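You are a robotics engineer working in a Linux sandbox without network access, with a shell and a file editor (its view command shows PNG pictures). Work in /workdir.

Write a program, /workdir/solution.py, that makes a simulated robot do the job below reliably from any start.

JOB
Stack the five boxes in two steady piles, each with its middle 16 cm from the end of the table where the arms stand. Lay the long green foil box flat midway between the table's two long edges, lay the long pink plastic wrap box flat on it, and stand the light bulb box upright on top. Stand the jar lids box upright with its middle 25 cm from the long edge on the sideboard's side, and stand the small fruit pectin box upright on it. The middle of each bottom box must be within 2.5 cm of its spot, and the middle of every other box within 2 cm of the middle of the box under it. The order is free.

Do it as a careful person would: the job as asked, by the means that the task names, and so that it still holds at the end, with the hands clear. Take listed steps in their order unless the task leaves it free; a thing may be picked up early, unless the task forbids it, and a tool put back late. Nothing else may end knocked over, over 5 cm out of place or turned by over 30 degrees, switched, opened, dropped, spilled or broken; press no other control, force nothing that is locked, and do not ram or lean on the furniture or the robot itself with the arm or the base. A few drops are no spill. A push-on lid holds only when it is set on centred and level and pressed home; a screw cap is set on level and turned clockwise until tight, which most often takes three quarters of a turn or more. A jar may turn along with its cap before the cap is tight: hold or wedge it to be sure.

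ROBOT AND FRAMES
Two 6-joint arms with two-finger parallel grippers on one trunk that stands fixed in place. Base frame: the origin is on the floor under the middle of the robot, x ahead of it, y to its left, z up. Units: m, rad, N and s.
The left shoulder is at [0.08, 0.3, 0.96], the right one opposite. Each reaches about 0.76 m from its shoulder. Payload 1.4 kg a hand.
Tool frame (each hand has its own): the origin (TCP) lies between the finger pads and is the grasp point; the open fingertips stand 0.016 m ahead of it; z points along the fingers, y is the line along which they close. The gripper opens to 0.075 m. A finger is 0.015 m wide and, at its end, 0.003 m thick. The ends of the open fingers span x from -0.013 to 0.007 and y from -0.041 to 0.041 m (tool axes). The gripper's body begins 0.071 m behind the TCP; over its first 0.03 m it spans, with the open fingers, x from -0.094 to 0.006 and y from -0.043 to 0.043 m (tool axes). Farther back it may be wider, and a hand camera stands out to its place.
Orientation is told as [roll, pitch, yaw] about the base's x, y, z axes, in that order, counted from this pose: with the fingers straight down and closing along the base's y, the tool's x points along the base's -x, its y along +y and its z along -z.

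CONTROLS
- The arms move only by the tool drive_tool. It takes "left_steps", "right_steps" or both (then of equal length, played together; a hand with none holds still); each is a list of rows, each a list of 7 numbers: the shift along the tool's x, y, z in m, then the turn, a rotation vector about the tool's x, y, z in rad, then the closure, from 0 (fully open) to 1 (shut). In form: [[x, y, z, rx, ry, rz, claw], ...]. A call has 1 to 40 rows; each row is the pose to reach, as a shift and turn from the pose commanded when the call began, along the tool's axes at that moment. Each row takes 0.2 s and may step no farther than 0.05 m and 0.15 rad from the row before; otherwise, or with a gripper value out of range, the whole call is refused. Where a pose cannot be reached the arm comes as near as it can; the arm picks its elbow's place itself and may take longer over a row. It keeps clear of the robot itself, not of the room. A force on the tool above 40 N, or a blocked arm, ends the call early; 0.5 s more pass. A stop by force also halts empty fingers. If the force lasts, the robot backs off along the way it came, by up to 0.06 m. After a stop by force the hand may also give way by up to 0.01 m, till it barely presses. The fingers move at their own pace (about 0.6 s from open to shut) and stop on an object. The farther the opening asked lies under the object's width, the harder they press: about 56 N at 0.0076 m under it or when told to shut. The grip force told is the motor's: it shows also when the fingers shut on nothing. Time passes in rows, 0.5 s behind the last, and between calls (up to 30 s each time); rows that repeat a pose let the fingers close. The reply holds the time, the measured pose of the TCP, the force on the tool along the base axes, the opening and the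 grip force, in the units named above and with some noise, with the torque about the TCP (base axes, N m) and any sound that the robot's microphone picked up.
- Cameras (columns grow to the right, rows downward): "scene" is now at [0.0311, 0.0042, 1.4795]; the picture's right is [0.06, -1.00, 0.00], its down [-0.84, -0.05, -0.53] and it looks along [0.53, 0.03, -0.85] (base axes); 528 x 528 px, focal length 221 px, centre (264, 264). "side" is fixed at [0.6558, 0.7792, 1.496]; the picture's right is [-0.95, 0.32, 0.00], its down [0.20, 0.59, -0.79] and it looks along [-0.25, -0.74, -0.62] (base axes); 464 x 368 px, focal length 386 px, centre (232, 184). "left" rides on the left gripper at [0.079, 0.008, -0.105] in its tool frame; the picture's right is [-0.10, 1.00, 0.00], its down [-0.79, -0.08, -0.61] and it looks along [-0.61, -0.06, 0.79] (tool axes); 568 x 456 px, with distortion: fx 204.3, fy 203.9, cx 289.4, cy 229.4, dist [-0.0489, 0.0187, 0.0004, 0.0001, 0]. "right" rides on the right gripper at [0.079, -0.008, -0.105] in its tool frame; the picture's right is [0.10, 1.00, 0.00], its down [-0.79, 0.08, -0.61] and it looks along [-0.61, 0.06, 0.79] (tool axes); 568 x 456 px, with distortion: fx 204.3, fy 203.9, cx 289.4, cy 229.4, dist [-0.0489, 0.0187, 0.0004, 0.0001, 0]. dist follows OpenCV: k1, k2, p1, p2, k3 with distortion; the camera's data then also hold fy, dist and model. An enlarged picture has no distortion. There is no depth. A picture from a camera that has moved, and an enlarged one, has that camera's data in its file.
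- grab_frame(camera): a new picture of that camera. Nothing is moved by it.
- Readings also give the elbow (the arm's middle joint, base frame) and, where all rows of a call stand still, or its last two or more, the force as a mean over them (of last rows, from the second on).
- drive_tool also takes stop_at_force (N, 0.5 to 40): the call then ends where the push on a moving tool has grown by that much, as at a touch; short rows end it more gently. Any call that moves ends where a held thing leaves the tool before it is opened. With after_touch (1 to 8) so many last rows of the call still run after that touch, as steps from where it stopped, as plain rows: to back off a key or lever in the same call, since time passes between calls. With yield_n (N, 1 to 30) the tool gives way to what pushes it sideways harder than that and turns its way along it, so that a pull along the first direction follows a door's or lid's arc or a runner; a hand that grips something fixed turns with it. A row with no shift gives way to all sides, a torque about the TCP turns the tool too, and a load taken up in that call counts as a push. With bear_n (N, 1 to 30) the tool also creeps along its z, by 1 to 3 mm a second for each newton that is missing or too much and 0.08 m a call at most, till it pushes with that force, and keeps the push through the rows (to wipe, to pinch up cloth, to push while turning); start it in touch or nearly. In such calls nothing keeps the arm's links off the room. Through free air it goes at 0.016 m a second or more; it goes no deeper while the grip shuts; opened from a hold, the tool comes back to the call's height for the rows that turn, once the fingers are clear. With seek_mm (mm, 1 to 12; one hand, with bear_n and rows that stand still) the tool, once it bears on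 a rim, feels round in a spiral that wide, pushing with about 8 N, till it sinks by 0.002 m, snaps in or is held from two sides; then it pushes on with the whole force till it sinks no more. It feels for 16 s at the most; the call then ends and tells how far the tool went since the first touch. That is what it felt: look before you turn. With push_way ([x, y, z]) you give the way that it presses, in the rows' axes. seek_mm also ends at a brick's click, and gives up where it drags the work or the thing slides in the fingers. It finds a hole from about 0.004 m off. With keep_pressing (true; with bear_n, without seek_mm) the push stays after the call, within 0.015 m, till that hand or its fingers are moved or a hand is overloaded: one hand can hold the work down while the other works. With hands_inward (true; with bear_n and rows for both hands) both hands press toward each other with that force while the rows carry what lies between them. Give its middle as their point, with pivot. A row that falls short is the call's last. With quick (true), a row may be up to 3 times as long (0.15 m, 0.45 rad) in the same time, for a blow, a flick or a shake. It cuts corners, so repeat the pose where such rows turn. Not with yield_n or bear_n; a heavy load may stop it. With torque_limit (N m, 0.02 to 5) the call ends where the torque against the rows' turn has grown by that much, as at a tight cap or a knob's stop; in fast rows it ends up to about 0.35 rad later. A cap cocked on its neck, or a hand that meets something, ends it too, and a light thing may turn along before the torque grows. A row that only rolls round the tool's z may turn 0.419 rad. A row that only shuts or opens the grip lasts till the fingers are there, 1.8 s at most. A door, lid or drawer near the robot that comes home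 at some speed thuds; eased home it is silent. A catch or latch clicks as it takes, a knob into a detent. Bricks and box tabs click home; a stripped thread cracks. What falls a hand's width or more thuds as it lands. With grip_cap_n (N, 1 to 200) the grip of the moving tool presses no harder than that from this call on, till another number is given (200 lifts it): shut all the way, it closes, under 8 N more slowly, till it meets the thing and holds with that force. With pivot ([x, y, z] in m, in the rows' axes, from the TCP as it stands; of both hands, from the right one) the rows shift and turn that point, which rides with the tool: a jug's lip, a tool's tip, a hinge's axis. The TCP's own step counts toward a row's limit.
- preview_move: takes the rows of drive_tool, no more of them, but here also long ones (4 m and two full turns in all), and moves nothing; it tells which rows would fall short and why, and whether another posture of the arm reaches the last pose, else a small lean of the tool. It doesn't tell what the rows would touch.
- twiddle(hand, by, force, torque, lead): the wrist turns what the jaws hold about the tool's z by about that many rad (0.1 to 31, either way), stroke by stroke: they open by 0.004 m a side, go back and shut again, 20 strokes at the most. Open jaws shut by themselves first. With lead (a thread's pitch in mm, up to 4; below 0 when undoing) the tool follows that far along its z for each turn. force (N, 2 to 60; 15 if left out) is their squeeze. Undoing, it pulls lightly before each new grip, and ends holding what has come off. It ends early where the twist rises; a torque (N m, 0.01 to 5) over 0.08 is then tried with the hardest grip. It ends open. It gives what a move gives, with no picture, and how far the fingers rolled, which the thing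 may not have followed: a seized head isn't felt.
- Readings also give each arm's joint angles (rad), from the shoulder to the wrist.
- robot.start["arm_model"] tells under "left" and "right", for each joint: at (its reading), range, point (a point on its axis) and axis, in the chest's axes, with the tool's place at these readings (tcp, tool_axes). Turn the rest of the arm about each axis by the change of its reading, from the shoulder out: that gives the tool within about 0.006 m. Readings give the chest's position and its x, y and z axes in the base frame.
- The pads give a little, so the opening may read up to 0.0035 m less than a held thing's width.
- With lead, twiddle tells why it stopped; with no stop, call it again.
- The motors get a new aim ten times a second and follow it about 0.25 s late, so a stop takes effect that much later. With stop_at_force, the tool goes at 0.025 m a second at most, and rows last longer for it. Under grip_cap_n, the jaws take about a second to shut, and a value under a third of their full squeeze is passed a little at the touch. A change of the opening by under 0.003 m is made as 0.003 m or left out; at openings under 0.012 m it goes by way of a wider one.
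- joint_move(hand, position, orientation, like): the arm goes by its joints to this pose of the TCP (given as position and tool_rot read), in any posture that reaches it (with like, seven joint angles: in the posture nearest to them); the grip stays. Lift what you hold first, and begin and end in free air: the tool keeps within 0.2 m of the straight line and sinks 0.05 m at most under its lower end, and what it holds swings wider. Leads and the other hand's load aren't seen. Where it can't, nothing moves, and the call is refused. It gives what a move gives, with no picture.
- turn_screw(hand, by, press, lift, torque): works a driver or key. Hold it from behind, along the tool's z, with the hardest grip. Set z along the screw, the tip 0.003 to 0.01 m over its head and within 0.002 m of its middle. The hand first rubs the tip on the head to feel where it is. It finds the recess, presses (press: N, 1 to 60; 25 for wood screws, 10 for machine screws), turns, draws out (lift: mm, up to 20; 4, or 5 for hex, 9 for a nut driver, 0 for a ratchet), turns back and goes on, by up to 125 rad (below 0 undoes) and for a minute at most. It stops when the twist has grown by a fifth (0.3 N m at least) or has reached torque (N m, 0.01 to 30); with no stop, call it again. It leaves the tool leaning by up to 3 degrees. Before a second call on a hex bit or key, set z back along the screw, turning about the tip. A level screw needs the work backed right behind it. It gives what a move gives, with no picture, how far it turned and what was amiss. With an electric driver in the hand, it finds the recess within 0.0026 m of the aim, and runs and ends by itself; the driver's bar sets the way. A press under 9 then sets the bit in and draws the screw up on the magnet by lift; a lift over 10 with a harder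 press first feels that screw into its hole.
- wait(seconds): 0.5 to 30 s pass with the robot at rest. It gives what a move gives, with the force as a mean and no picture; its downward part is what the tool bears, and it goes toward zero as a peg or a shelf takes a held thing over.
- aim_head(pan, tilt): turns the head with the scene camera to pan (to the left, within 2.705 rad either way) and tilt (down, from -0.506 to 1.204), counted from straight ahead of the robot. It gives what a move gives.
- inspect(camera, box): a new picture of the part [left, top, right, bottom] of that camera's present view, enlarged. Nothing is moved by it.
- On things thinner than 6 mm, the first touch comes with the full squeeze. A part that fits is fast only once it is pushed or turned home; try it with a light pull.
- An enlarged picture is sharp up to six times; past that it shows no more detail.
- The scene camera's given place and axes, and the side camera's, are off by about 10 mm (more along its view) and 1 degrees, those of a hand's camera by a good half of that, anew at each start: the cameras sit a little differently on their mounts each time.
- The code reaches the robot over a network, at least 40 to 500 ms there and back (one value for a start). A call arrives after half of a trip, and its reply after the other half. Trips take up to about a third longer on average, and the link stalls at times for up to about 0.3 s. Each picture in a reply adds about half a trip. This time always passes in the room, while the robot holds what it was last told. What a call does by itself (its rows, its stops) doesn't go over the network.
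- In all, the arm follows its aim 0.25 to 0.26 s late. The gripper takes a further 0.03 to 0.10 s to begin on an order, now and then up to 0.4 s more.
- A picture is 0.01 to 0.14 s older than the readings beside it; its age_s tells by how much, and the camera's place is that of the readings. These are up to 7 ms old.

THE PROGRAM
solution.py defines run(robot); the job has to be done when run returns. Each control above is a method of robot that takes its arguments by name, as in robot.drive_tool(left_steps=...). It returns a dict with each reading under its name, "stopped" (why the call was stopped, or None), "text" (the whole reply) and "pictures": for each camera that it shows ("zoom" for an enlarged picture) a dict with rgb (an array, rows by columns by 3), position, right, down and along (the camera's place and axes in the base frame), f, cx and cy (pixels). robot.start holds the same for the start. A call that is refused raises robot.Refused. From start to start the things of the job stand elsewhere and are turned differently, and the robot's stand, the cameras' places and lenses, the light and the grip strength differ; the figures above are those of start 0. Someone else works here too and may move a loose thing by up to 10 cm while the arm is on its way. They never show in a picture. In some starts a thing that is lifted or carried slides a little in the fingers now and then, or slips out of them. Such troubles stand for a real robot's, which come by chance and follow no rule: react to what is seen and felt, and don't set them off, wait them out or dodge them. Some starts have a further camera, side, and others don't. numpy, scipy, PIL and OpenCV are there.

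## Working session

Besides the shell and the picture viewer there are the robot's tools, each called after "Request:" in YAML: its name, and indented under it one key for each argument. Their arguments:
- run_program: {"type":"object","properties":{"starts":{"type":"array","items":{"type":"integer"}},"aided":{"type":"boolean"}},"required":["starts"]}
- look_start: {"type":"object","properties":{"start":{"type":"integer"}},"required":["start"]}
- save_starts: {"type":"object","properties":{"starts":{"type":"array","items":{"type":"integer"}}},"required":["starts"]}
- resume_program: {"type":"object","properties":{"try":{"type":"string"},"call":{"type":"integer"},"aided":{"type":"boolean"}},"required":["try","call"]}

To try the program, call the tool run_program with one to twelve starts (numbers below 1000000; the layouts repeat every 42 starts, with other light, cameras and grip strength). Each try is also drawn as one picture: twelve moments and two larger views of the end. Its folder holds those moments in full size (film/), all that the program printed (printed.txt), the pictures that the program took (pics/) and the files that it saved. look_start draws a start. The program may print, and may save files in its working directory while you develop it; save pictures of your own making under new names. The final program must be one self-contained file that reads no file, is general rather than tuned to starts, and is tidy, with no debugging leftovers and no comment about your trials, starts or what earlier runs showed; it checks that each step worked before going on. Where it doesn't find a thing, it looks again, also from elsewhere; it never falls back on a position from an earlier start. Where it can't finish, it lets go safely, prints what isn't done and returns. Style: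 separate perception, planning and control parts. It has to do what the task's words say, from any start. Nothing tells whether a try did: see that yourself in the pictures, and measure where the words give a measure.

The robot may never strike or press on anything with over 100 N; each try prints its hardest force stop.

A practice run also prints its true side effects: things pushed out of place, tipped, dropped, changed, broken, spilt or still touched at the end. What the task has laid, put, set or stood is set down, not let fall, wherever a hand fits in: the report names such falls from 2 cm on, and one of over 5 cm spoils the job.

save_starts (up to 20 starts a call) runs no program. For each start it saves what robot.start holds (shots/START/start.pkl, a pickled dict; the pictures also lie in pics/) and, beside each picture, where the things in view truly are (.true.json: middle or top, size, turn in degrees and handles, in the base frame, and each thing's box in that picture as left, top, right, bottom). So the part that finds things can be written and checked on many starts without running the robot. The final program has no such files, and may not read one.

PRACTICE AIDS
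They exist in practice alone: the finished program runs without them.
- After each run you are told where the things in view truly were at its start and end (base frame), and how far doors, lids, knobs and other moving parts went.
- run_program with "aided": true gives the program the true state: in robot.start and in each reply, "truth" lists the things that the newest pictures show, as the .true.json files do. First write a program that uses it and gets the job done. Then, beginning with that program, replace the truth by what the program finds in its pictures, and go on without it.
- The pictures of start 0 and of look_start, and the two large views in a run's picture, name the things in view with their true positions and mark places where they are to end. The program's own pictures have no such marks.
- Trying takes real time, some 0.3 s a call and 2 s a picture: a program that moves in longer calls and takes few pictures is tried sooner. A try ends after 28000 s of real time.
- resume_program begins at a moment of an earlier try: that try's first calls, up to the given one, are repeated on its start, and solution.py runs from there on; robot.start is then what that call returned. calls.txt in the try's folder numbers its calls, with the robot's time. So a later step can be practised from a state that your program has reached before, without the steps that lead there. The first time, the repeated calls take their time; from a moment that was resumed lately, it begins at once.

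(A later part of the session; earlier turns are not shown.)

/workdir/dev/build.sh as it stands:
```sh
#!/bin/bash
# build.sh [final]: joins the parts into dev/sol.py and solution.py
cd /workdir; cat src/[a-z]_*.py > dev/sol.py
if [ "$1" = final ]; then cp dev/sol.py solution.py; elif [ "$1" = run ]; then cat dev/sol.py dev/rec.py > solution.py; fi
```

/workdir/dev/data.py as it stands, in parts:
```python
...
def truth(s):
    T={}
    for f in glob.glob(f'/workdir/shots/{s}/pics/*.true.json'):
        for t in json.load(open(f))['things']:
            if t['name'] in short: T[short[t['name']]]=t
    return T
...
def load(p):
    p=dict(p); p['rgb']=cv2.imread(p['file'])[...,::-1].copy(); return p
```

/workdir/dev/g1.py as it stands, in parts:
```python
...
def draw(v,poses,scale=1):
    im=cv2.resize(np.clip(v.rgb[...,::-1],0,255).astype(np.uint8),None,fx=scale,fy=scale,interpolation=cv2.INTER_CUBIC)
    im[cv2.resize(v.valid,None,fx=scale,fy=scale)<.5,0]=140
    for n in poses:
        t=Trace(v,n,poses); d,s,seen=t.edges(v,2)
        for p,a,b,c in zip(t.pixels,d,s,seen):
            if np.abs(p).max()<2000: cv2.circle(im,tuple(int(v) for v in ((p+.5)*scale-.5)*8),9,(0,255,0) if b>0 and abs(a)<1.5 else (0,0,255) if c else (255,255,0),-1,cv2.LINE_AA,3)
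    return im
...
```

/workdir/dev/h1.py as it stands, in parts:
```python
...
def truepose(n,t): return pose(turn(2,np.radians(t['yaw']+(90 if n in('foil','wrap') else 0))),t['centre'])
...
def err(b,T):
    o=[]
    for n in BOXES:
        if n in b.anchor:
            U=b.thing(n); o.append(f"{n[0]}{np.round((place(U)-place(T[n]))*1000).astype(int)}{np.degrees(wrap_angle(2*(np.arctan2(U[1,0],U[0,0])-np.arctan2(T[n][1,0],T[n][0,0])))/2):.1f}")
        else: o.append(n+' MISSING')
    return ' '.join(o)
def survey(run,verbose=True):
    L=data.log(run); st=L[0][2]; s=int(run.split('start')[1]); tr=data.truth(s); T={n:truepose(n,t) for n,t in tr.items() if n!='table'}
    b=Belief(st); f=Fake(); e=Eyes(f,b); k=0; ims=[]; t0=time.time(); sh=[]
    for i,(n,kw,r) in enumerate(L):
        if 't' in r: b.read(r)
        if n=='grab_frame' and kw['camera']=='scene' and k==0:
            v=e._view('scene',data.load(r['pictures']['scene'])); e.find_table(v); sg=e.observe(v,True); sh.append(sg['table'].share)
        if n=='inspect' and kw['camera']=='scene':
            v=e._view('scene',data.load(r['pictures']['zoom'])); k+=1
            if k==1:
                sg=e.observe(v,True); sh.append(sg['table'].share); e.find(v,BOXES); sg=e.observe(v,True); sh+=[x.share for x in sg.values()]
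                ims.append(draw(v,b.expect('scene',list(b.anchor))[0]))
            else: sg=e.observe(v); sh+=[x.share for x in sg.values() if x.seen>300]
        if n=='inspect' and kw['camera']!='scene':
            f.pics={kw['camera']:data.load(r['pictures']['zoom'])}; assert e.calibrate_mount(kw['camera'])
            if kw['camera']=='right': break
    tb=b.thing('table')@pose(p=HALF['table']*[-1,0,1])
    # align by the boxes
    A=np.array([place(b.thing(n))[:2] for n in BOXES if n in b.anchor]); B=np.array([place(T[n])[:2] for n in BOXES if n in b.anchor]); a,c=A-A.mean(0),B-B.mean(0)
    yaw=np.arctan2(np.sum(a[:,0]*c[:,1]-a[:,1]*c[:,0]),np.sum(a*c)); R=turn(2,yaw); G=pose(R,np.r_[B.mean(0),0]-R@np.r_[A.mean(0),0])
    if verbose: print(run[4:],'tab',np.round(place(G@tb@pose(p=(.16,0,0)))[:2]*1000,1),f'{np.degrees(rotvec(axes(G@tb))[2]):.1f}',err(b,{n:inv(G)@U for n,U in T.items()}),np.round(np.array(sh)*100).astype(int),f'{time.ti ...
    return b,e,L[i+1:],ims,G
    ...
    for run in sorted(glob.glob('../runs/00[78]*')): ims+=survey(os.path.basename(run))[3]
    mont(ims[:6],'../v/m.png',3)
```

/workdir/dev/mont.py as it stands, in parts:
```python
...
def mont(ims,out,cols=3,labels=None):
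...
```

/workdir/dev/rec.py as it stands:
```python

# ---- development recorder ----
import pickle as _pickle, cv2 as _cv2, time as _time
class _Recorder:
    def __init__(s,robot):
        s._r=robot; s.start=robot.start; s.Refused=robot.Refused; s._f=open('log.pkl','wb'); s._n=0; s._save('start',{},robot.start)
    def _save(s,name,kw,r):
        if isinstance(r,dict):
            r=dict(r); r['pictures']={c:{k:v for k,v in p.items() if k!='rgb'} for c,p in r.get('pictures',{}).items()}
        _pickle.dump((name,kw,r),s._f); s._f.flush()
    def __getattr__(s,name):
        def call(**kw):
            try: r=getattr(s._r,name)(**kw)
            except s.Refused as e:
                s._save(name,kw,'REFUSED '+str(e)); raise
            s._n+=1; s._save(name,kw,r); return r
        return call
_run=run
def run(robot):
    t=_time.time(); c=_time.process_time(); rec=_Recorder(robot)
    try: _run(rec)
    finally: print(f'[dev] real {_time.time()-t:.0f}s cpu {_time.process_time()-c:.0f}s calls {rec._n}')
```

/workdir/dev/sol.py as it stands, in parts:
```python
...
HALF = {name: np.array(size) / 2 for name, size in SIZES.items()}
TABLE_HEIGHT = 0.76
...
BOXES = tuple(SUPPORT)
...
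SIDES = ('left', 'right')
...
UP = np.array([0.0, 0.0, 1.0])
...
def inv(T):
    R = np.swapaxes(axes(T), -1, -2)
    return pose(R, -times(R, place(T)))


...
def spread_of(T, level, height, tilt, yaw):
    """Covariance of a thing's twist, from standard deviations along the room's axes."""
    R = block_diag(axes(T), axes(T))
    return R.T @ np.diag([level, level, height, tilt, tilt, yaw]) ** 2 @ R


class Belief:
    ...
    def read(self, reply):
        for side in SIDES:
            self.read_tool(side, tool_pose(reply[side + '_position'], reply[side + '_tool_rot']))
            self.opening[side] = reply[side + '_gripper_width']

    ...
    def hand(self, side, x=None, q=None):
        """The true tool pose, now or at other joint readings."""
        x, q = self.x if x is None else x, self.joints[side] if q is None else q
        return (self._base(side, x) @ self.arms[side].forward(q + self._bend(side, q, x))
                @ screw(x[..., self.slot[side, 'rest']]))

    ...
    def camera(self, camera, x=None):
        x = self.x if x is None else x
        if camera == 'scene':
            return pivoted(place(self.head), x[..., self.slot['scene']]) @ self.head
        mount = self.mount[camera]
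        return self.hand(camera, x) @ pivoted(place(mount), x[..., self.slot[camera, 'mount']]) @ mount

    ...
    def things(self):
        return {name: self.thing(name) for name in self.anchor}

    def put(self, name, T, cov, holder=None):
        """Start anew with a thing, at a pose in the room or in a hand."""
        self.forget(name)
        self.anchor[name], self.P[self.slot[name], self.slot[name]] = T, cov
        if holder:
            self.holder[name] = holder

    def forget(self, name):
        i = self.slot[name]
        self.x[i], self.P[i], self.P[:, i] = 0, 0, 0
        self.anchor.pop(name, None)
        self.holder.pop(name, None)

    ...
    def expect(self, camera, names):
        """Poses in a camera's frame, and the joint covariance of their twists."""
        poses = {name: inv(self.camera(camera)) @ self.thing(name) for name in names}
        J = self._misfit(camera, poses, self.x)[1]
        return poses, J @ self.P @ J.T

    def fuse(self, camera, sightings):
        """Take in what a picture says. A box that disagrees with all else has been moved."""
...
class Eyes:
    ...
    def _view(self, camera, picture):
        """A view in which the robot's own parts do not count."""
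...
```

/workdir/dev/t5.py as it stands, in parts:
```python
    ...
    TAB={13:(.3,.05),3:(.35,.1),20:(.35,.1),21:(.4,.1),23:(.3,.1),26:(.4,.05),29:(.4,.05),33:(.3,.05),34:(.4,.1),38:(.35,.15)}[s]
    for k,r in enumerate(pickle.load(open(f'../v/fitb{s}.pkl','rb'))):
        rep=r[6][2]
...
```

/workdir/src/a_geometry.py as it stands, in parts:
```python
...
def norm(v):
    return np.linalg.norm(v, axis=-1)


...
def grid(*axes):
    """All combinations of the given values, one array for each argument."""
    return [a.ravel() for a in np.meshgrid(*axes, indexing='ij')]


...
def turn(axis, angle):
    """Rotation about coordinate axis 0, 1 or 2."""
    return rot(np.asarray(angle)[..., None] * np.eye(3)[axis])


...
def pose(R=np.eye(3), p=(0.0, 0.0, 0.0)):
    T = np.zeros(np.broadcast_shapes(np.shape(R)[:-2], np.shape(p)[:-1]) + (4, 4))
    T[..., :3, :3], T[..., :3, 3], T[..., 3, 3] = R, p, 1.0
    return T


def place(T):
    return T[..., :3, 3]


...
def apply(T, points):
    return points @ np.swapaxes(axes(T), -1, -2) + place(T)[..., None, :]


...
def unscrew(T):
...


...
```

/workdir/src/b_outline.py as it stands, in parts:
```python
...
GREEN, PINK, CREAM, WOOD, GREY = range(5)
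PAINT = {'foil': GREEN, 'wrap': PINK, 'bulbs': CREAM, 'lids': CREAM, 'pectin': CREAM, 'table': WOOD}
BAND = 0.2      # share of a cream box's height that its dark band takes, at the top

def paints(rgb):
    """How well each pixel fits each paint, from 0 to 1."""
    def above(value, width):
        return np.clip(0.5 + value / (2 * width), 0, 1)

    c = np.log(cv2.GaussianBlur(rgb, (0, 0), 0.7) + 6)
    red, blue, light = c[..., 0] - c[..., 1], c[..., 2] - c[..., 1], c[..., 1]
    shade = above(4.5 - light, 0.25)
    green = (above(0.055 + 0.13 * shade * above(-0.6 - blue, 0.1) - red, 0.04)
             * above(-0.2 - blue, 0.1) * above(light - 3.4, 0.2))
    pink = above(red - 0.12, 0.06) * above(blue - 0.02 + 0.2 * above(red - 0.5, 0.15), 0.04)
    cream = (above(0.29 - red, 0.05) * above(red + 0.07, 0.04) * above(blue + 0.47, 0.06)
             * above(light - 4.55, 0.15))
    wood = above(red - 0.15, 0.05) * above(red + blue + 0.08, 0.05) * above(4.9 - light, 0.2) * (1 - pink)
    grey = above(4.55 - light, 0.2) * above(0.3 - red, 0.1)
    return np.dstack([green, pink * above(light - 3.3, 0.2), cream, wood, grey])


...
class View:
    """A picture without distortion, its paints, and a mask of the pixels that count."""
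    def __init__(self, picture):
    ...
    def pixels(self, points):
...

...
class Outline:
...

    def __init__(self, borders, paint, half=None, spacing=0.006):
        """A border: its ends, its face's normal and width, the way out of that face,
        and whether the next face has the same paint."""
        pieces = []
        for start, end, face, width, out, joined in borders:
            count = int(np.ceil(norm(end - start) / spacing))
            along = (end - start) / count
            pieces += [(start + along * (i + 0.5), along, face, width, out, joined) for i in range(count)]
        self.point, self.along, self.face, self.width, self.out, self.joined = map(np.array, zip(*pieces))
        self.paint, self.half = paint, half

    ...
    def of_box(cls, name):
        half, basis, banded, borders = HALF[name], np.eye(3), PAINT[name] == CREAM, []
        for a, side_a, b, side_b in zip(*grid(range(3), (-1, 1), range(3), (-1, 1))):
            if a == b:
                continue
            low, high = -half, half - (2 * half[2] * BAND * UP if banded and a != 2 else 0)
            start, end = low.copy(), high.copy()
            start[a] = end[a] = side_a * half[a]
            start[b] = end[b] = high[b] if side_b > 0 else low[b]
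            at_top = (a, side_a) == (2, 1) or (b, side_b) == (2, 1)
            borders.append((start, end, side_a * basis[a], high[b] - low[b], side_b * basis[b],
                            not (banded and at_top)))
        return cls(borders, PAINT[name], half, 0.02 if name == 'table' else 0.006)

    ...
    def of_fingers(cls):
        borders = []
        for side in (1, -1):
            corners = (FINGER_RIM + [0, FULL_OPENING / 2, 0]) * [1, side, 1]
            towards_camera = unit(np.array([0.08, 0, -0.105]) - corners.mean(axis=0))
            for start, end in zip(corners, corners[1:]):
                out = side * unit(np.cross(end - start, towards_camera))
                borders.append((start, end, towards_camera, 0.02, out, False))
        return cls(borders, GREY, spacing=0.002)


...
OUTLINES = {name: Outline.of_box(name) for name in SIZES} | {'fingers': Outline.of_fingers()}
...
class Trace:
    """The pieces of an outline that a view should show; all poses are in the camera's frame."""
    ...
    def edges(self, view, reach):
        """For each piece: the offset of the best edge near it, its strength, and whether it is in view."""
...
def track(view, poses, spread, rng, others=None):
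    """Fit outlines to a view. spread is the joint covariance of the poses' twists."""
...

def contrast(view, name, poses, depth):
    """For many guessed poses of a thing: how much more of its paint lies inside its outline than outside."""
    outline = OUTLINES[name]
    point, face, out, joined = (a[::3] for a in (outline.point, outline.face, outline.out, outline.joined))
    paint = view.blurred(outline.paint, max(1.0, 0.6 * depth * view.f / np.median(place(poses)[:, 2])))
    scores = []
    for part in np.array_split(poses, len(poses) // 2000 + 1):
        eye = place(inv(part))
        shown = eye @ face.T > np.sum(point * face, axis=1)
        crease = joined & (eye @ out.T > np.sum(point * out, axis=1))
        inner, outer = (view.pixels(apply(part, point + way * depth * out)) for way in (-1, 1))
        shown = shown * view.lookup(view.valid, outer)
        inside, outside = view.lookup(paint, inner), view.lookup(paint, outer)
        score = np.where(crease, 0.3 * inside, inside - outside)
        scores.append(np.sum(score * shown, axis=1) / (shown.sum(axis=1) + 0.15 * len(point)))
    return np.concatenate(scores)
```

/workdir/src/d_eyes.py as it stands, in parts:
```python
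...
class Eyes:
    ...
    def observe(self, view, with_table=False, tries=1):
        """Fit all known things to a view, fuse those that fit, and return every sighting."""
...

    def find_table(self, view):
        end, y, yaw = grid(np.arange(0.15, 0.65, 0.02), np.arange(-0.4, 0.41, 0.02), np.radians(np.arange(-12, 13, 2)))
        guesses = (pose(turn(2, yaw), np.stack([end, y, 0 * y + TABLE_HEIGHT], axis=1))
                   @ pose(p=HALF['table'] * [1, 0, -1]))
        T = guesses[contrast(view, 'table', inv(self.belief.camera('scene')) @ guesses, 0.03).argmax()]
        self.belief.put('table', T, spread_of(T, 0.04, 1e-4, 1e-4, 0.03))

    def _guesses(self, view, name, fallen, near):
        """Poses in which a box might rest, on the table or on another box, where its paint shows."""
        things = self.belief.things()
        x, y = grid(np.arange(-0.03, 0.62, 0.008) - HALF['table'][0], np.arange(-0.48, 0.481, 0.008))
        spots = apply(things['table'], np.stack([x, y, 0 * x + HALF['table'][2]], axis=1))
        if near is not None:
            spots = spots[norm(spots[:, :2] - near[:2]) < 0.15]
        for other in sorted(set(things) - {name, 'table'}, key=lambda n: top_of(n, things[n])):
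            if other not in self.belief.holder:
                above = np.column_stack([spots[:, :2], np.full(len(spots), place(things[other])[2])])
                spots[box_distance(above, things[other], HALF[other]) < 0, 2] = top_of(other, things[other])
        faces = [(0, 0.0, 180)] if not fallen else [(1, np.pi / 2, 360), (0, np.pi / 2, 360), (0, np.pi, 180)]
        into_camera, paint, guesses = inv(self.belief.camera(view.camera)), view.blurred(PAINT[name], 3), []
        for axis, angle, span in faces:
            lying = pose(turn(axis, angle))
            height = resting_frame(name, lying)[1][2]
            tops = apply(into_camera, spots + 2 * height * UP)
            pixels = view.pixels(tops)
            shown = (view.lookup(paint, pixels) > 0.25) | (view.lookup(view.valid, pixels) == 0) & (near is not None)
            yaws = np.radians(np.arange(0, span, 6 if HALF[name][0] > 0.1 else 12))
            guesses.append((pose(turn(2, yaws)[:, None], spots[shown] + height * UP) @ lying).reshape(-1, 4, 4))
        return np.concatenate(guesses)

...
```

View /workdir/v/m.png

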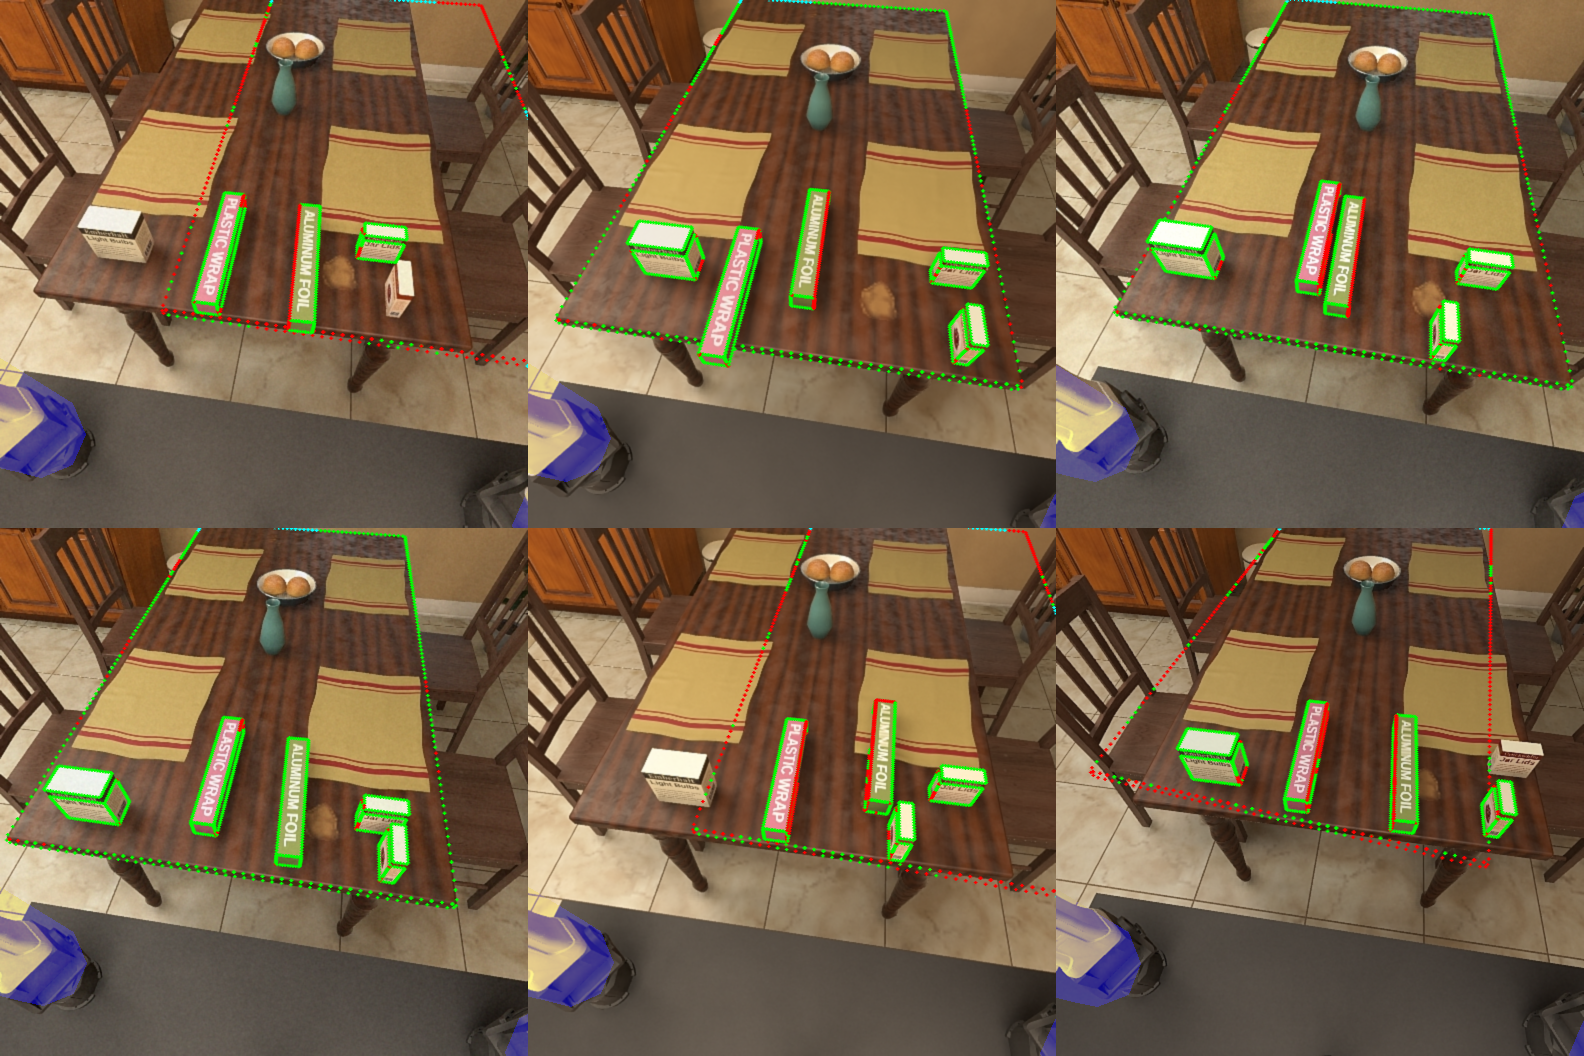

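```bash
cd /workdir/src; python3 - <<'E'
s=open('d_eyes.py').read()
a=s.index('    def find_table'); b=s.index('    def _guesses')
s=s[:a]+'''    def find_table(self, view):
        """Find the table's near end against the floor, then slide it along until the long edges fit too."""
        belief, into_camera = self.belief, inv(self.belief.camera('scene'))
        end, y, yaw = grid(np.arange(0.15, 0.65, 0.01), np.arange(-0.4, 0.41, 0.04), np.radians(np.arange(-15, 16)))
        guesses = (pose(turn(2, yaw), np.stack([end, y, 0 * y + TABLE_HEIGHT], axis=1))
                   @ pose(p=HALF['table'] * [1, 0, -1]))
        near_end = OUTLINES['table'].point[:, 0] < 1e-6 - HALF['table'][0]
        rough = guesses[contrast(view, 'table', into_camera @ guesses, 0.015, near_end).argmax()]
        fits = []
        for slide in np.arange(-0.24, 0.25, 0.02):
            T = rough @ pose(p=(0, slide, 0))
            belief.put('table', T, spread_of(T, 0.02, 0.003, 1e-4, 0.02))
            fits.append((track(view, *belief.expect('scene', ['table']), self.rng)['table'], T))
        sighting, T = max(fits, key=lambda fit: fit[0].share)
        belief.forget('table')
        if sighting.share > 0.5:
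            belief.put('table', T, spread_of(T, 0.05, 0.003, 1e-4, 0.05))
            belief.fuse('scene', {'table': sighting})
        return 'table' in belief.anchor

'''+s[b:]
s=s.replace("""        spots = apply(things['table'], np.stack([x, y, 0 * x + HALF['table'][2]], axis=1))
""","""        spots = apply(things['table'], np.stack([x, y, 0 * x], axis=1))
        spots[:, 2] = TABLE_HEIGHT
""")
open('d_eyes.py','w').write(s)
s=open('b_outline.py').read()
s=s.replace("def contrast(view, name, poses, depth):","def contrast(view, name, poses, depth, pieces=slice(None, None, 3)):").replace("(a[::3] for a in","(a[pieces] for a in")
open('b_outline.py','w').write(s)
E
../dev/build.sh; cd ../dev; python3 - <<'E'
s=open('h1.py').read()
s=s.replace("e.find_table(v); sg=e.observe(v,True); sh.append(sg['table'].share)","e.find_table(v); sg=e.observe(v,True); sh.append(sg['table'].share)")
s=s.replace("ims.append(draw(v,b.expect('scene',list(b.anchor))[0]))","im=draw(v,b.expect('scene',list(b.anchor))[0],4); u=(v.pixels(apply(inv(b.camera('scene')),place(T['pectin'])[None]*.5+place(T['lids'])*.5))[0]*4).astype(int); ims.append(np.pad(im,((300,300),(300,300),(0,0)))[u[1]+80:u[1]+520,u[0]+100:u[0]+500])")
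s=s.replace("mont(ims[:6],'../v/m.png',3)","mont(ims[:8],'../v/m.png',4)")
open('h1.py','w').write(s)
E
export OMP_NUM_THREADS=1 OPENBLAS_NUM_THREADS=1; python3 h1.py
```

```text
start1 tab [509.9 100. ] -0.0 f[-1  0  0]0.4 w[0 1 0]-0.1 l[ 1 -1  0]-0.1 p[ 0 -2  0]-0.1 b[0 3 0]0.1 [ 77  80  80 100  98  95  90  88 100  92 100  92 100 100 100] 8.6s
start12 tab [459.7 100.4] 0.0 f[0 1 0]0.0 w[0 1 0]-0.1 l[ 0 -2  0]-0.1 p[-1 -2  0]-0.2 b[0 3 1]0.1 [ 70  74  74 100 100  99  89  93  97  81 100  81  98 100] 8.1s
start13 tab [459.5  50.5] -0.1 f[0 0 0]-0.0 w[0 1 0]0.0 l[ 0 -2  0]-0.1 p[-1 -1  0]-0.1 b[0 3 1]0.1 [ 63  69  73 100  98  98  91  71 100 100  53  98  99] 9.5s
start18 tab [459.6 149.1] 0.0 f[ 1  1 -2]0.4 w[0 1 0]-0.1 l[ 0 -2  0]-0.1 p[-1 -2  0]-0.1 b[0 3 0]0.1 [ 78  89  90  99  98  98  94  88 100  98  80  98  80  99  98] 9.2s
start3 tab [509.8 100.4] -0.1 f[ 1 -1 -3]0.2 w[0 1 0]-0.1 l[ 0 -2  0]-0.2 p[-1 -1  0]-0.1 b[0 2 1]0.0 [ 65  83  84  92  96  89  78  74 100  96  99  89 100 100 100] 6.5s
start5 tab [558.6  50.8] -0.1 f[ 1  0 -2]0.2 w[0 2 0]-0.1 l[ 0 -2  0]-0.1 p[-1 -2  0]-0.2 b[0 3 1]0.1 [ 73  78  79  98 100  93  87  67  88 100 100  98  98 100 100] 9.5s
start7 tab [559.8 149.2] -0.1 f[ 1  1 -2]0.5 w[0 0 0]-0.1 l[ 0 -2  0]-0.4 p[-1 -1  0]-0.0 b[0 2 1]0.1 [ 62  76  76 100  91  98  95  58 100  89  95  68  91 100  95] 8.9s
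start9 tab [559.1 149.6] -0.0 f[-1  0  0]-0.1 w[0 1 0]-0.1 l[ 0 -3  0]-0.1 p[-1 -2  0]-0.1 b[1 4 0]0.2 [ 59  71  80 100 100  98  98  83 100  82 100  52 100 100] 10.2s
start13 tab [459.5  50.4] -0.1 f[0 0 0]-0.0 w[0 1 0]0.0 l[ 0 -2  0]-0.2 p[-1 -1  0]-0.1 b[0 3 1]0.1 [ 64  70  74  98 100  98  91  71 100 100  54  98  99] 8.1s
start20 tab [509.9  99.7] -0.1 f[0 0 0]-0.0 w[0 1 0]-0.1 l[ 1 -2  0]-0.2 p[-1 -2  0]-0.2 b[0 3 0]0.1 [ 69  74  77 100 100  99 100  56 100  96 100  61 100 100 100] 9.1s
start21 tab [558.4  99.9] -0.1 f[ 1  0 -3]-0.3 w[-1  2  0]-0.2 l[ 0 -2  0]-0.1 p[-1 -2  0]-0.2 b[0 3 0]0.1 [ 70  82  81 100  97  90 100  90  96 100 100  92  89 100  98 100] 8.8s
start23 tab [459.6 101.1] 0.1 f[ 1 -1 -2]0.0 w[0 1 0]-0.0 l[ 0 -2  0]-0.1 p[-1 -2  0]0.1 b[0 3 1]0.2 [ 70  76  80 100 100  96  98  94 100  98 100  94 100 100 100] 12.7s
start26 tab [559.1  50.9] -0.0 f[ 2 -1 -3]0.1 w[0 1 0]-0.0 l[-1 -2  0]-0.2 p[-1 -1  0]-0.1 b[0 3 1]0.2 [ 69  68  69  98 100  95  90  98  98 100 100 100 100  98] 9.7s
start29 tab [558.2  50.8] -0.1 f[ 2 -1 -3]-0.3 w[-1  1  0]-0.1 l[ 0 -3  0]-0.1 p[-1 -2  0]-0.2 b[0 4 1]0.1 [ 59  73  80 100 100 100  99  64 100 100 100  87 100 100 100] 9.7s
start3 tab [509.8 100.4] -0.1 f[ 1 -1 -3]0.2 w[0 1 0]-0.1 l[ 0 -2  0]-0.2 p[-1 -1  0]-0.1 b[0 2 1]0.0 [ 64  83  82  92  96  89  79  74 100  96  99  89 100 100 100] 9.6s
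start33 tab [460.3  51.2] -0.0 f[ 0 -1 -2]0.4 w[0 1 0]0.0 l[ 0 -1  0]-0.0 p[-1 -2  0]-0.2 b[1 3 0]0.1 [ 59  72  76 100 100 100 100  90 100 100 100 100 100] 9.8s
start34 tab [559.8 100.2] -0.0 f[1 0 0]0.4 w[-1  1  0]-0.0 l[ 0 -2  0]-0.3 p[-1 -1  0]0.0 b[0 2 0]0.1 [ 66  78  75 100  96  92  89  59  99 100 100  98  83  98 100  97] 10.1s
start38 tab [509.6 100.4] -0.0 f[ 2  0 -2]0.6 w[0 1 0]-0.1 l[-1 -2  0]-0.1 p[-1 -1  0]0.0 b[0 3 1]0.1 [ 68  76  73  98  96  95  90  89 100 100  96  93  97 100 100  97] 9.3s
```

View /workdir/v/m.png

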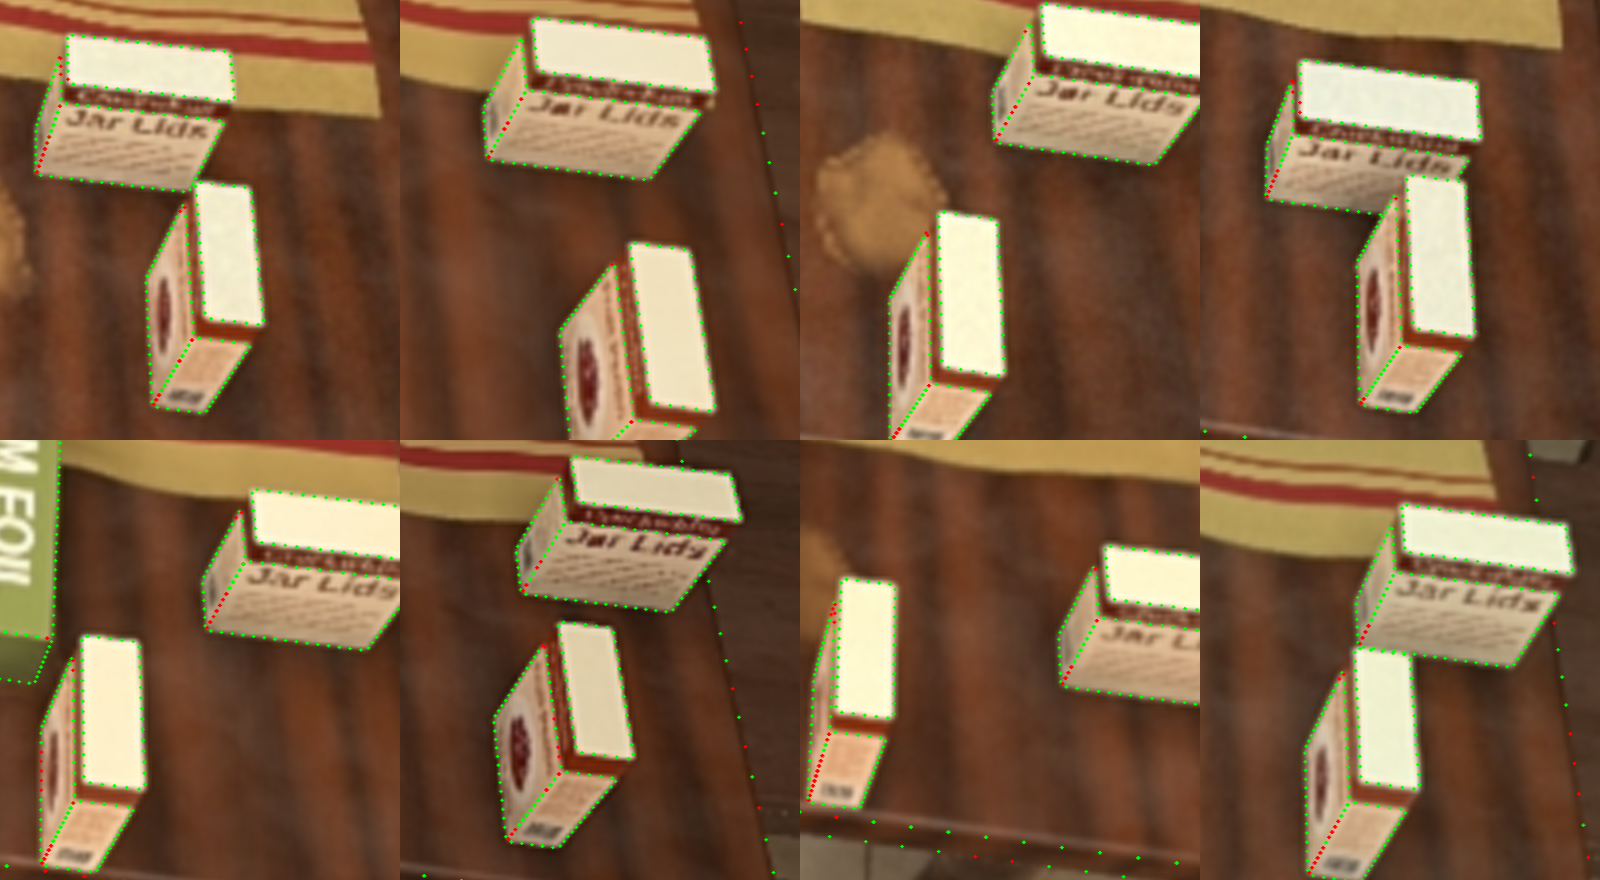

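```bash
cd /workdir/src; python3 - <<'E'
s=open('b_outline.py').read()
s=s.replace('''    cream = (above(0.29 - red, 0.05) * above(red + 0.07, 0.04) * above(blue + 0.47, 0.06)
             * above(light - 4.55, 0.15))
''','''    cream = (above(0.29 + 0.1 * (1 - shade) - red, 0.05) * above(red + 0.07, 0.04) * above(blue + 0.47, 0.06)
             * above(light - 4.55, 0.15) * (1 - pink))
''')
open('b_outline.py','w').write(s)
E
../dev/build.sh; cd ../dev; cat > h2.py <<'E'
from h1 import *
import pickle
R={}
for s in (13,3,20,21,23,26,29,33,34,38):
    for r in pickle.load(open(f'../v/fitb{s}.pkl','rb')):
        rep=r[6][2]
        if sum(a[1] for a in rep.values())<.6*sum(a[0] for a in rep.values()): continue
        for k,p in enumerate(r[5]):
            v=View(data.load(p)); poses={n:inv(r[3])@T for n,T in r[4].items()}
            for n in poses:
                t=Trace(v,n,poses); d,w,seen=t.edges(v,3); ok=(w>0)&~t.crease
                if not ok.any(): continue
                X=apply(poses[n],t.point); mm=d*X[:,2]/v.f*1000
                top=np.abs(t.point[:,2]-HALF[n][2])<1e-6; bot=np.abs(t.point[:,2]+HALF[n][2])<1e-6
                for nm,m in (('topL',top&t.lengthwise),('topS',top&~t.lengthwise),('botL',bot&t.lengthwise),('botS',bot&~t.lengthwise),('midL',~top&~bot&t.lengthwise),('midS',~top&~bot&~t.lengthwise)):
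                    R.setdefault(('hand' if r[1]!='scene' else 'wide' if k==0 else 'tile',n,nm),[]).extend(zip(d[ok&m],mm[ok&m]))
for c in('wide','tile','hand'):
    for n in BOXES: print(c,n,' '.join(f"{nm} {np.median(R[c,n,nm],0)[0]:.2f}px/{np.median(R[c,n,nm],0)[1]:.1f}" for nm in('topL','topS','botL','botS','midL','midS') if len(R.get((c,n,nm),[]))>20))
print(data.truth(3)['foil'])
E
python3 h2.py
```

```text
wide foil topL -0.05px/-0.1 topS 0.01px/0.0 botL -0.34px/-0.8 botS -0.13px/-0.3 midS -0.04px/-0.1
wide wrap topL 0.03px/0.1 topS -0.13px/-0.3 botL -2.10px/-5.1 botS -0.23px/-0.5 midS -0.19px/-0.4
wide lids topL 0.07px/0.1 topS 0.09px/0.2 botL -0.17px/-0.4 botS -0.07px/-0.2 midL 0.14px/0.3 midS 0.02px/0.1
wide pectin topL 0.06px/0.1 topS 0.07px/0.1 botL -0.34px/-0.7 botS 0.01px/0.0 midL 0.31px/0.6 midS -0.00px/-0.0
wide bulbs topL 0.06px/0.1 topS 0.07px/0.1 botL -0.18px/-0.4 botS -0.25px/-0.6 midL 0.12px/0.3 midS -0.07px/-0.2
tile foil topL -0.41px/-0.4 topS -0.05px/-0.1 botL -0.60px/-0.5 botS -0.12px/-0.1 midS -0.24px/-0.2
tile wrap topL -0.08px/-0.1 topS -0.56px/-0.5 botL -0.14px/-0.1 botS -0.49px/-0.4 midS -0.15px/-0.1
tile lids topL 0.11px/0.1 topS 0.06px/0.1 botL -0.71px/-0.6 botS -0.86px/-0.8 midL 0.32px/0.3 midS -0.29px/-0.2
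tile pectin topL -0.06px/-0.0 topS -0.20px/-0.2 botL -0.70px/-0.6 botS -0.31px/-0.3 midL 0.47px/0.4 midS -0.32px/-0.2
tile bulbs topL 0.08px/0.1 topS -0.09px/-0.1 botL -0.73px/-0.6 botS -0.84px/-0.8 midL 0.42px/0.3 midS -0.64px/-0.5
hand foil topL -0.19px/-0.4 topS -0.10px/-0.2 botL -0.32px/-0.7 botS -0.09px/-0.2 midS -0.16px/-0.3
hand wrap topL -0.03px/-0.1 topS -0.06px/-0.1 botL -0.36px/-0.7 botS -0.31px/-0.5 midS -0.10px/-0.2
hand lids topL 0.21px/0.4 topS 0.21px/0.4 botL -0.17px/-0.3 botS -0.22px/-0.5 midL 0.13px/0.2 midS 0.06px/0.1
hand pectin topL 0.19px/0.3 topS 0.17px/0.3 botL -0.29px/-0.5 botS -0.07px/-0.1 midL 0.18px/0.3 midS -0.02px/-0.0
hand bulbs topL 0.27px/0.6 topS 0.28px/0.6 botL -0.13px/-0.3 botS -0.78px/-1.7 midL 0.12px/0.2 midS 0.08px/0.1
{'name': 'box of aluminum foil', 'centre': [0.615, -0.102, 0.788], 'size': [0.05, 0.31, 0.05], 'yaw': 88.0, 'tilt': 1, 'foot_top_z': [0.76, 0.815], 'box': [-10, 237, 145, 370]}
```

```bash
cd /workdir/src; python3 - <<'E'
s=open('b_outline.py').read()
s=s.replace("half, basis, banded, borders = HALF[name], np.eye(3), PAINT[name] == CREAM, []","half = HALF[name] - (0.002 * (1 - UP) if name == 'table' else 0.0003)      # edges are rounded\n        basis, banded, borders = np.eye(3), PAINT[name] == CREAM, []")
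s=s.replace("BAND = 0.2 ","BAND = 0.19")
s=s.replace("return cls(borders, PAINT[name], half, 0.02","return cls(borders, PAINT[name], 0.02").replace("def __init__(self, borders, paint, half=None, spacing=0.006):","def __init__(self, borders, paint, spacing):").replace("self.paint, self.half = paint, half","self.paint = paint").replace("cls(borders, GREY, spacing=0.002)","cls(borders, GREY, 0.002)")
open('b_outline.py','w').write(s)
E
../dev/build.sh; cd ../dev; cat > h3.py <<'E'
from h1 import *
np.set_printoptions(precision=1)
for run in sys.argv[1:]:
    b,e,L,_,G=survey(run); cnt={h:0 for h in SIDES}; ims=[]; out={h:[] for h in SIDES}; t0=time.time()
    for n,kw,r in L:
        if 't' in r: b.read(r)
        if n=='grab_frame' and kw['camera']!='scene':
            h=kw['camera']; v=e._view(h,data.load(r['pictures'][h])); T0=b.hand(h)
            sg=e.observe(v,tries=3 if cnt[h]<2 else 1); cnt[h]+=any(s.good for s in sg.values()); d=unscrew(inv(T0)@b.hand(h))
            out[h].append(f"{norm(d[:3])*1000:.1f}/{np.degrees(norm(d[3:])):.1f}:"+''.join(str(min(9,int(s.share*10))) if s.seen>40 else '.' for s in sg.values()))
            ims.append(draw(v,b.expect(h,BOXES)[0]))
    for h in SIDES: print(' ',h[0],' '.join(out[h]))
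    s=int(run.split('start')[1]); T={n:truepose(n,t) for n,t in data.truth(s).items() if n!='table'}; print('  ',err(b,{n:inv(G)@U for n,U in T.items()}),f'{(time.time()-t0)/len(ims):.2f}s/look')
    mont(ims[:3]+ims[-3:],f'../v/m{s}.png',3)
E
export OMP_NUM_THREADS=1 OPENBLAS_NUM_THREADS=1; python3 h3.py 008_start{13,3,20,21,23} > o1 & python3 h3.py 008_start{26,29,33,34,38} > o2; wait; cat o1 o2 | cut -c1-260
```

```text
/workdir/dev/sol.py:553: RuntimeWarning: invalid value encountered in divide
  scores.append(np.sum(score * shown, axis=1) / (shown.sum(axis=1) + 0.15 * len(point)))
/workdir/dev/sol.py:553: RuntimeWarning: invalid value encountered in divide
  scores.append(np.sum(score * shown, axis=1) / (shown.sum(axis=1) + 0.15 * len(point)))
Traceback (most recent call last):
  File "/workdir/dev/h3.py", line 4, in <module>
    b,e,L,_,G=survey(run); cnt={h:0 for h in SIDES}; ims=[]; out={h:[] for h in SIDES}; t0=time.time()
              ~~~~~~^^^^^
  File "/workdir/dev/h1.py", line 19, in survey
    v=e._view('scene',data.load(r['pictures']['scene'])); e.find_table(v); sg=e.observe(v,True); sh.append(sg['table'].share)
                                                                                                           ~~^^^^^^^^^
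KeyError: 'table'
Traceback (most recent call last):
  File "/workdir/dev/h3.py", line 4, in <module>
    b,e,L,_,G=survey(run); cnt={h:0 for h in SIDES}; ims=[]; out={h:[] for h in SIDES}; t0=time.time()
              ~~~~~~^^^^^
  File "/workdir/dev/h1.py", line 19, in survey
    v=e._view('scene',data.load(r['pictures']['scene'])); e.find_table(v); sg=e.observe(v,True); sh.append(sg['table'].share)
                                                                                                           ~~^^^^^^^^^
KeyError: 'table'
```

View /workdir/v/m13.png

```text
The path /workdir/v/m13.png does not exist. Please provide a valid path.
```

```bash
cd /workdir/src; sed -i "s/point\[:, 0\] < 1e-6 - HALF\['table'\]\[0\]/point[:, 0] < 0.005 - HALF['table'][0]/" d_eyes.py; ../dev/build.sh; cd ../dev; export OMP_NUM_THREADS=1 OPENBLAS_NUM_THREADS=1; python3 h3.py 008_start{13,3,20,21,23} > o1 & python3 h3.py 008_start{26,29,33,34,38} > o2; wait; cat o1 o2 | cut -c1-260
```

```text
start13 tab [459.2  50.4] -0.0 f[0 0 0]-0.0 w[0 0 0]0.1 l[0 0 0]-0.2 p[0 0 0]-0.1 b[0 0 1]0.1 [ 63  71  74 100  92 100  98  73  99 100  53 100 100] 10.7s
  l 17.0/2.5:69999 4.4/0.7:8.999 4.4/0.5:68..9 0.6/0.1:89..9 3.7/0.4:77789 0.7/0.1:79979 1.6/0.2:67999 1.4/0.2:779.9 0.6/0.1:5.999 0.7/0.1:59989 0.2/0.1:5.999 0.6/0.1:7.999 1.6/0.2:789.9 1.6/0.1:4.997
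  r 5.8/4.8:8.676 16.9/2.0:99984 2.4/0.2:99..4 0.4/0.1:88674 1.6/0.5:9.968 1.3/0.2:87..7 1.4/0.4:89..8 0.8/0.1:88974 0.9/0.3:98942 0.9/0.2:98986 0.4/0.1:78673 0.4/0.1:8.673 0.6/0.1:87.94 1.6/0.2:9.955
   f[-1  0  0]0.1 w[-2  0  0]0.0 l[-2  1  0]-0.3 p[-1  0  0]0.1 b[-1 -1  1]0.2 0.42s/look
start3 tab [509.4 100. ] -0.0 f[ 1  0 -3]0.2 w[0 0 0]0.0 l[0 0 0]-0.1 p[0 0 0]-0.0 b[ 0 -1  1]0.1 [ 63  81  81  91  98  76  88  80  99  94  96  99 100  98 100] 9.1s
  l 7.2/2.2:.8977 1.4/0.2:69799 1.2/0.4:99998 1.6/0.4:899.7 1.4/0.1:9.9.8 0.8/0.2:99998 0.6/0.2:99997 0.6/0.2:99987 1.3/0.1:79999 0.3/0.1:.9999 0.2/0.1:69999 1.5/0.2:.9998 1.1/0.3:.9997 0.6/0.1:.9599
  r 3.8/2.8:87879 4.7/0.9:89576 1.2/0.1:.8677 3.6/0.3:.9998 0.6/0.1:86879 0.8/0.2:89779 1.3/0.1:995.9 1.2/0.2:9.987 0.6/0.2:89878 0.6/0.1:.9999 0.7/0.0:9.899 1.8/0.2:89898 1.1/0.2:9.4.9 2.0/0.1:.9779
   f[-1  1 -1]0.1 w[-1  0  0]0.0 l[-1  1  0]-0.2 p[-1  1 -1]0.1 b[-1 -1  0]0.1 0.37s/look
start20 tab [509.8  99.7] -0.0 f[0 0 0]0.0 w[0 0 0]0.0 l[0 0 0]-0.1 p[0 0 0]-0.1 b[ 0 -1  0]0.1 [ 69  74  77 100  98 100 100  59 100  96 100  59 100 100 100] 10.3s
  l 31.2/2.4:69999 3.3/0.6:99998 2.2/0.5:9..99 0.6/0.1:99915 2.5/0.3:999.9 0.8/0.1:999.9 0.4/0.1:999.9 0.7/0.1:79989 0.6/0.1:999.7 0.5/0.1:999.9 0.5/0.1:899.9 0.7/0.1:9..95 0.5/0.1:999.6 0.4/0.1:999.9
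  r 21.1/2.2:59.97 1.9/0.5:69997 3.9/0.6:99.95 2.1/0.4:99996 1.8/0.3:997.7 1.4/0.4:99897 1.2/0.2:7..88 0.5/0.0:89.96 0.8/0.1:999.8 1.6/0.4:99997 0.9/0.2:99.98 0.5/0.2:87687 0.7/0.1:999.7 1.0/0.2:99..7
   f[0 0 0]0.0 w[0 0 0]0.1 l[0 0 0]-0.2 p[0 0 0]0.1 b[0 0 0]0.3 0.35s/look
start21 tab [558.5  99.4] -0.0 f[ 1  0 -2]-0.3 w[0 0 0]-0.0 l[-1  0  0]-0.1 p[0 0 0]-0.0 b[0 0 0]0.1 [ 70  83  84 100  98  90  98  90  96 100 100  94  91 100 100 100] 8.5s
  l 12.5/1.5:79999 3.9/1.3:99.9. 1.3/0.2:89.9. 0.2/0.2:79999 1.1/0.2:69999 1.1/0.3:89799 0.9/0.1:99999 0.7/0.1:97899 0.4/0.1:88.79 1.1/0.2:89999 0.5/0.2:98989 0.9/0.1:99.99 0.9/0.1:79799 0.8/0.1:89.99
  r 17.6/3.5:99997 1.8/0.7:999.6 1.7/0.2:76.94 0.9/0.3:85998 3.0/0.6:99.9. 0.8/0.1:97597 0.9/0.1:99999 0.8/0.1:99.97 0.2/0.0:5.9.7 0.7/0.2:77996 0.7/0.1:99.9. 0.8/0.1:6.8.5 0.5/0.1:98998 0.5/0.1:99999
   f[ 0  1 -1]-0.3 w[-1  0  0]0.0 l[-1  0  0]-0.3 p[-1  0  0]0.1 b[0 0 0]0.2 0.37s/look
start23 tab [459.3 100.8] 0.1 f[ 1  0 -2]0.0 w[0 0 0]0.1 l[0 0 0]-0.0 p[0 0 0]0.1 b[0 0 1]0.2 [ 71  77  78  99 100 100  99  92 100  98 100  91 100 100 100] 10.4s
  l 7.2/2.7:89979 3.7/0.6:999.6 1.6/0.3:799.9 2.5/0.1:9.9.8 1.0/0.4:999.. 2.3/0.3:9.999 0.5/0.2:9..99 0.5/0.2:9.999 0.6/0.1:899.9 1.1/0.2:999.9 0.7/0.2:899.9 0.5/0.1:989.9 0.4/0.1:99879 0.4/0.2:89999
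  r 10.0/5.0:89987 8.5/1.2:78788 3.2/0.6:8..76 1.6/0.7:866.7 0.8/0.1:9.988 0.4/0.1:99986 0.5/0.2:75686 1.4/0.1:8.975 0.4/0.0:95798 1.5/0.1:87878 1.3/0.2:83699 1.4/0.3:999.4 1.6/0.2:999.9 0.6/0.1:866.5
   f[-1 -1  0]-0.1 w[-1 -1  0]0.2 l[-1  0  0]0.1 p[ 0 -1 -1]0.2 b[-1 -2  1]0.3 0.41s/look
start26 tab [558.8  50.4] 0.0 f[ 2 -1 -3]0.1 w[0 0 0]0.0 l[-1  0  0]-0.1 p[-1  0  0]0.1 b[-1  0  1]0.2 [ 66  70  72 100  98 100  89  98  98 100 100 100 100 100] 9.6s
  l 14.6/2.4:99979 1.6/0.6:999.9 2.4/0.7:999.9 1.3/0.4:997.9 0.3/0.1:999.9 1.0/0.1:99899 0.8/0.1:.99.9 1.0/0.1:999.9 0.4/0.0:998.9 0.9/0.1:996.8 0.3/0.1:998.9 1.1/0.2:9.689 0.7/0.3:98999 1.4/0.3:999.9
  r 15.7/3.8:79979 2.7/0.8:778.9 3.2/0.6:57885 3.5/0.3:5.899 1.3/0.3:896.9 0.9/0.2:89888 0.8/0.2:46885 1.3/0.3:76889 0.6/0.0:75759 0.9/0.1:89989 0.7/0.1:527.4 0.7/0.2:46784 0.6/0.3:76889 1.4/0.1:47785
   f[ 0  0 -1]0.0 w[-1  0  0]0.1 l[-1  0  0]-0.3 p[-1  0  0]-0.0 b[-1  0  0]0.3 0.40s/look
start29 tab [557.9  50.9] 0.0 f[ 2  0 -3]-0.3 w[0 0 0]0.1 l[0 0 0]-0.1 p[-1  0  0]-0.1 b[0 0 1]0.2 [ 60  74  85 100  98  99 100  65 100 100 100  93 100 100 100] 9.1s
  l 14.4/2.3:69899 3.8/1.0:9.999 1.4/0.2:6.8.9 2.2/0.4:99.99 1.5/0.2:99.9. 0.8/0.1:99.99 0.5/0.1:89.9. 1.3/0.3:99999 0.5/0.2:69.99 0.6/0.1:99.98 1.3/0.3:99.99 1.5/0.3:99.9. 1.2/0.1:7.7.9 1.1/0.2:79999
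  r 17.4/3.1:97998 3.2/0.2:98777 1.5/0.4:99.99 1.8/0.2:99.7. 0.8/0.2:89778 1.0/0.1:9.9.8 1.0/0.1:89878 0.8/0.1:99998 1.6/0.1:999.8 0.4/0.1:99999 1.4/0.3:99997 1.3/0.1:99779 0.1/0.1:99.58 0.9/0.1:99.99
   f[-1  0 -1]-0.3 w[-1  0  0]0.1 l[ 0 -1 -1]-0.1 p[-1 -1  0]-0.0 b[-1  0  1]0.3 0.36s/lookTraceback (most recent call last):
  File "/workdir/dev/h3.py", line 4, in <module>
    b,e,L,_,G=survey(run); cnt={h:0 for h in SIDES}; ims=[]; out={h:[] for h in SIDES}; t0=time.time()
              ~~~~~~^^^^^
  File "/workdir/dev/h1.py", line 19, in survey
    v=e._view('scene',data.load(r['pictures']['scene'])); e.find_table(v); sg=e.observe(v,True); sh.append(sg['table'].share)
                                                                                                           ~~^^^^^^^^^
KeyError: 'table'
```

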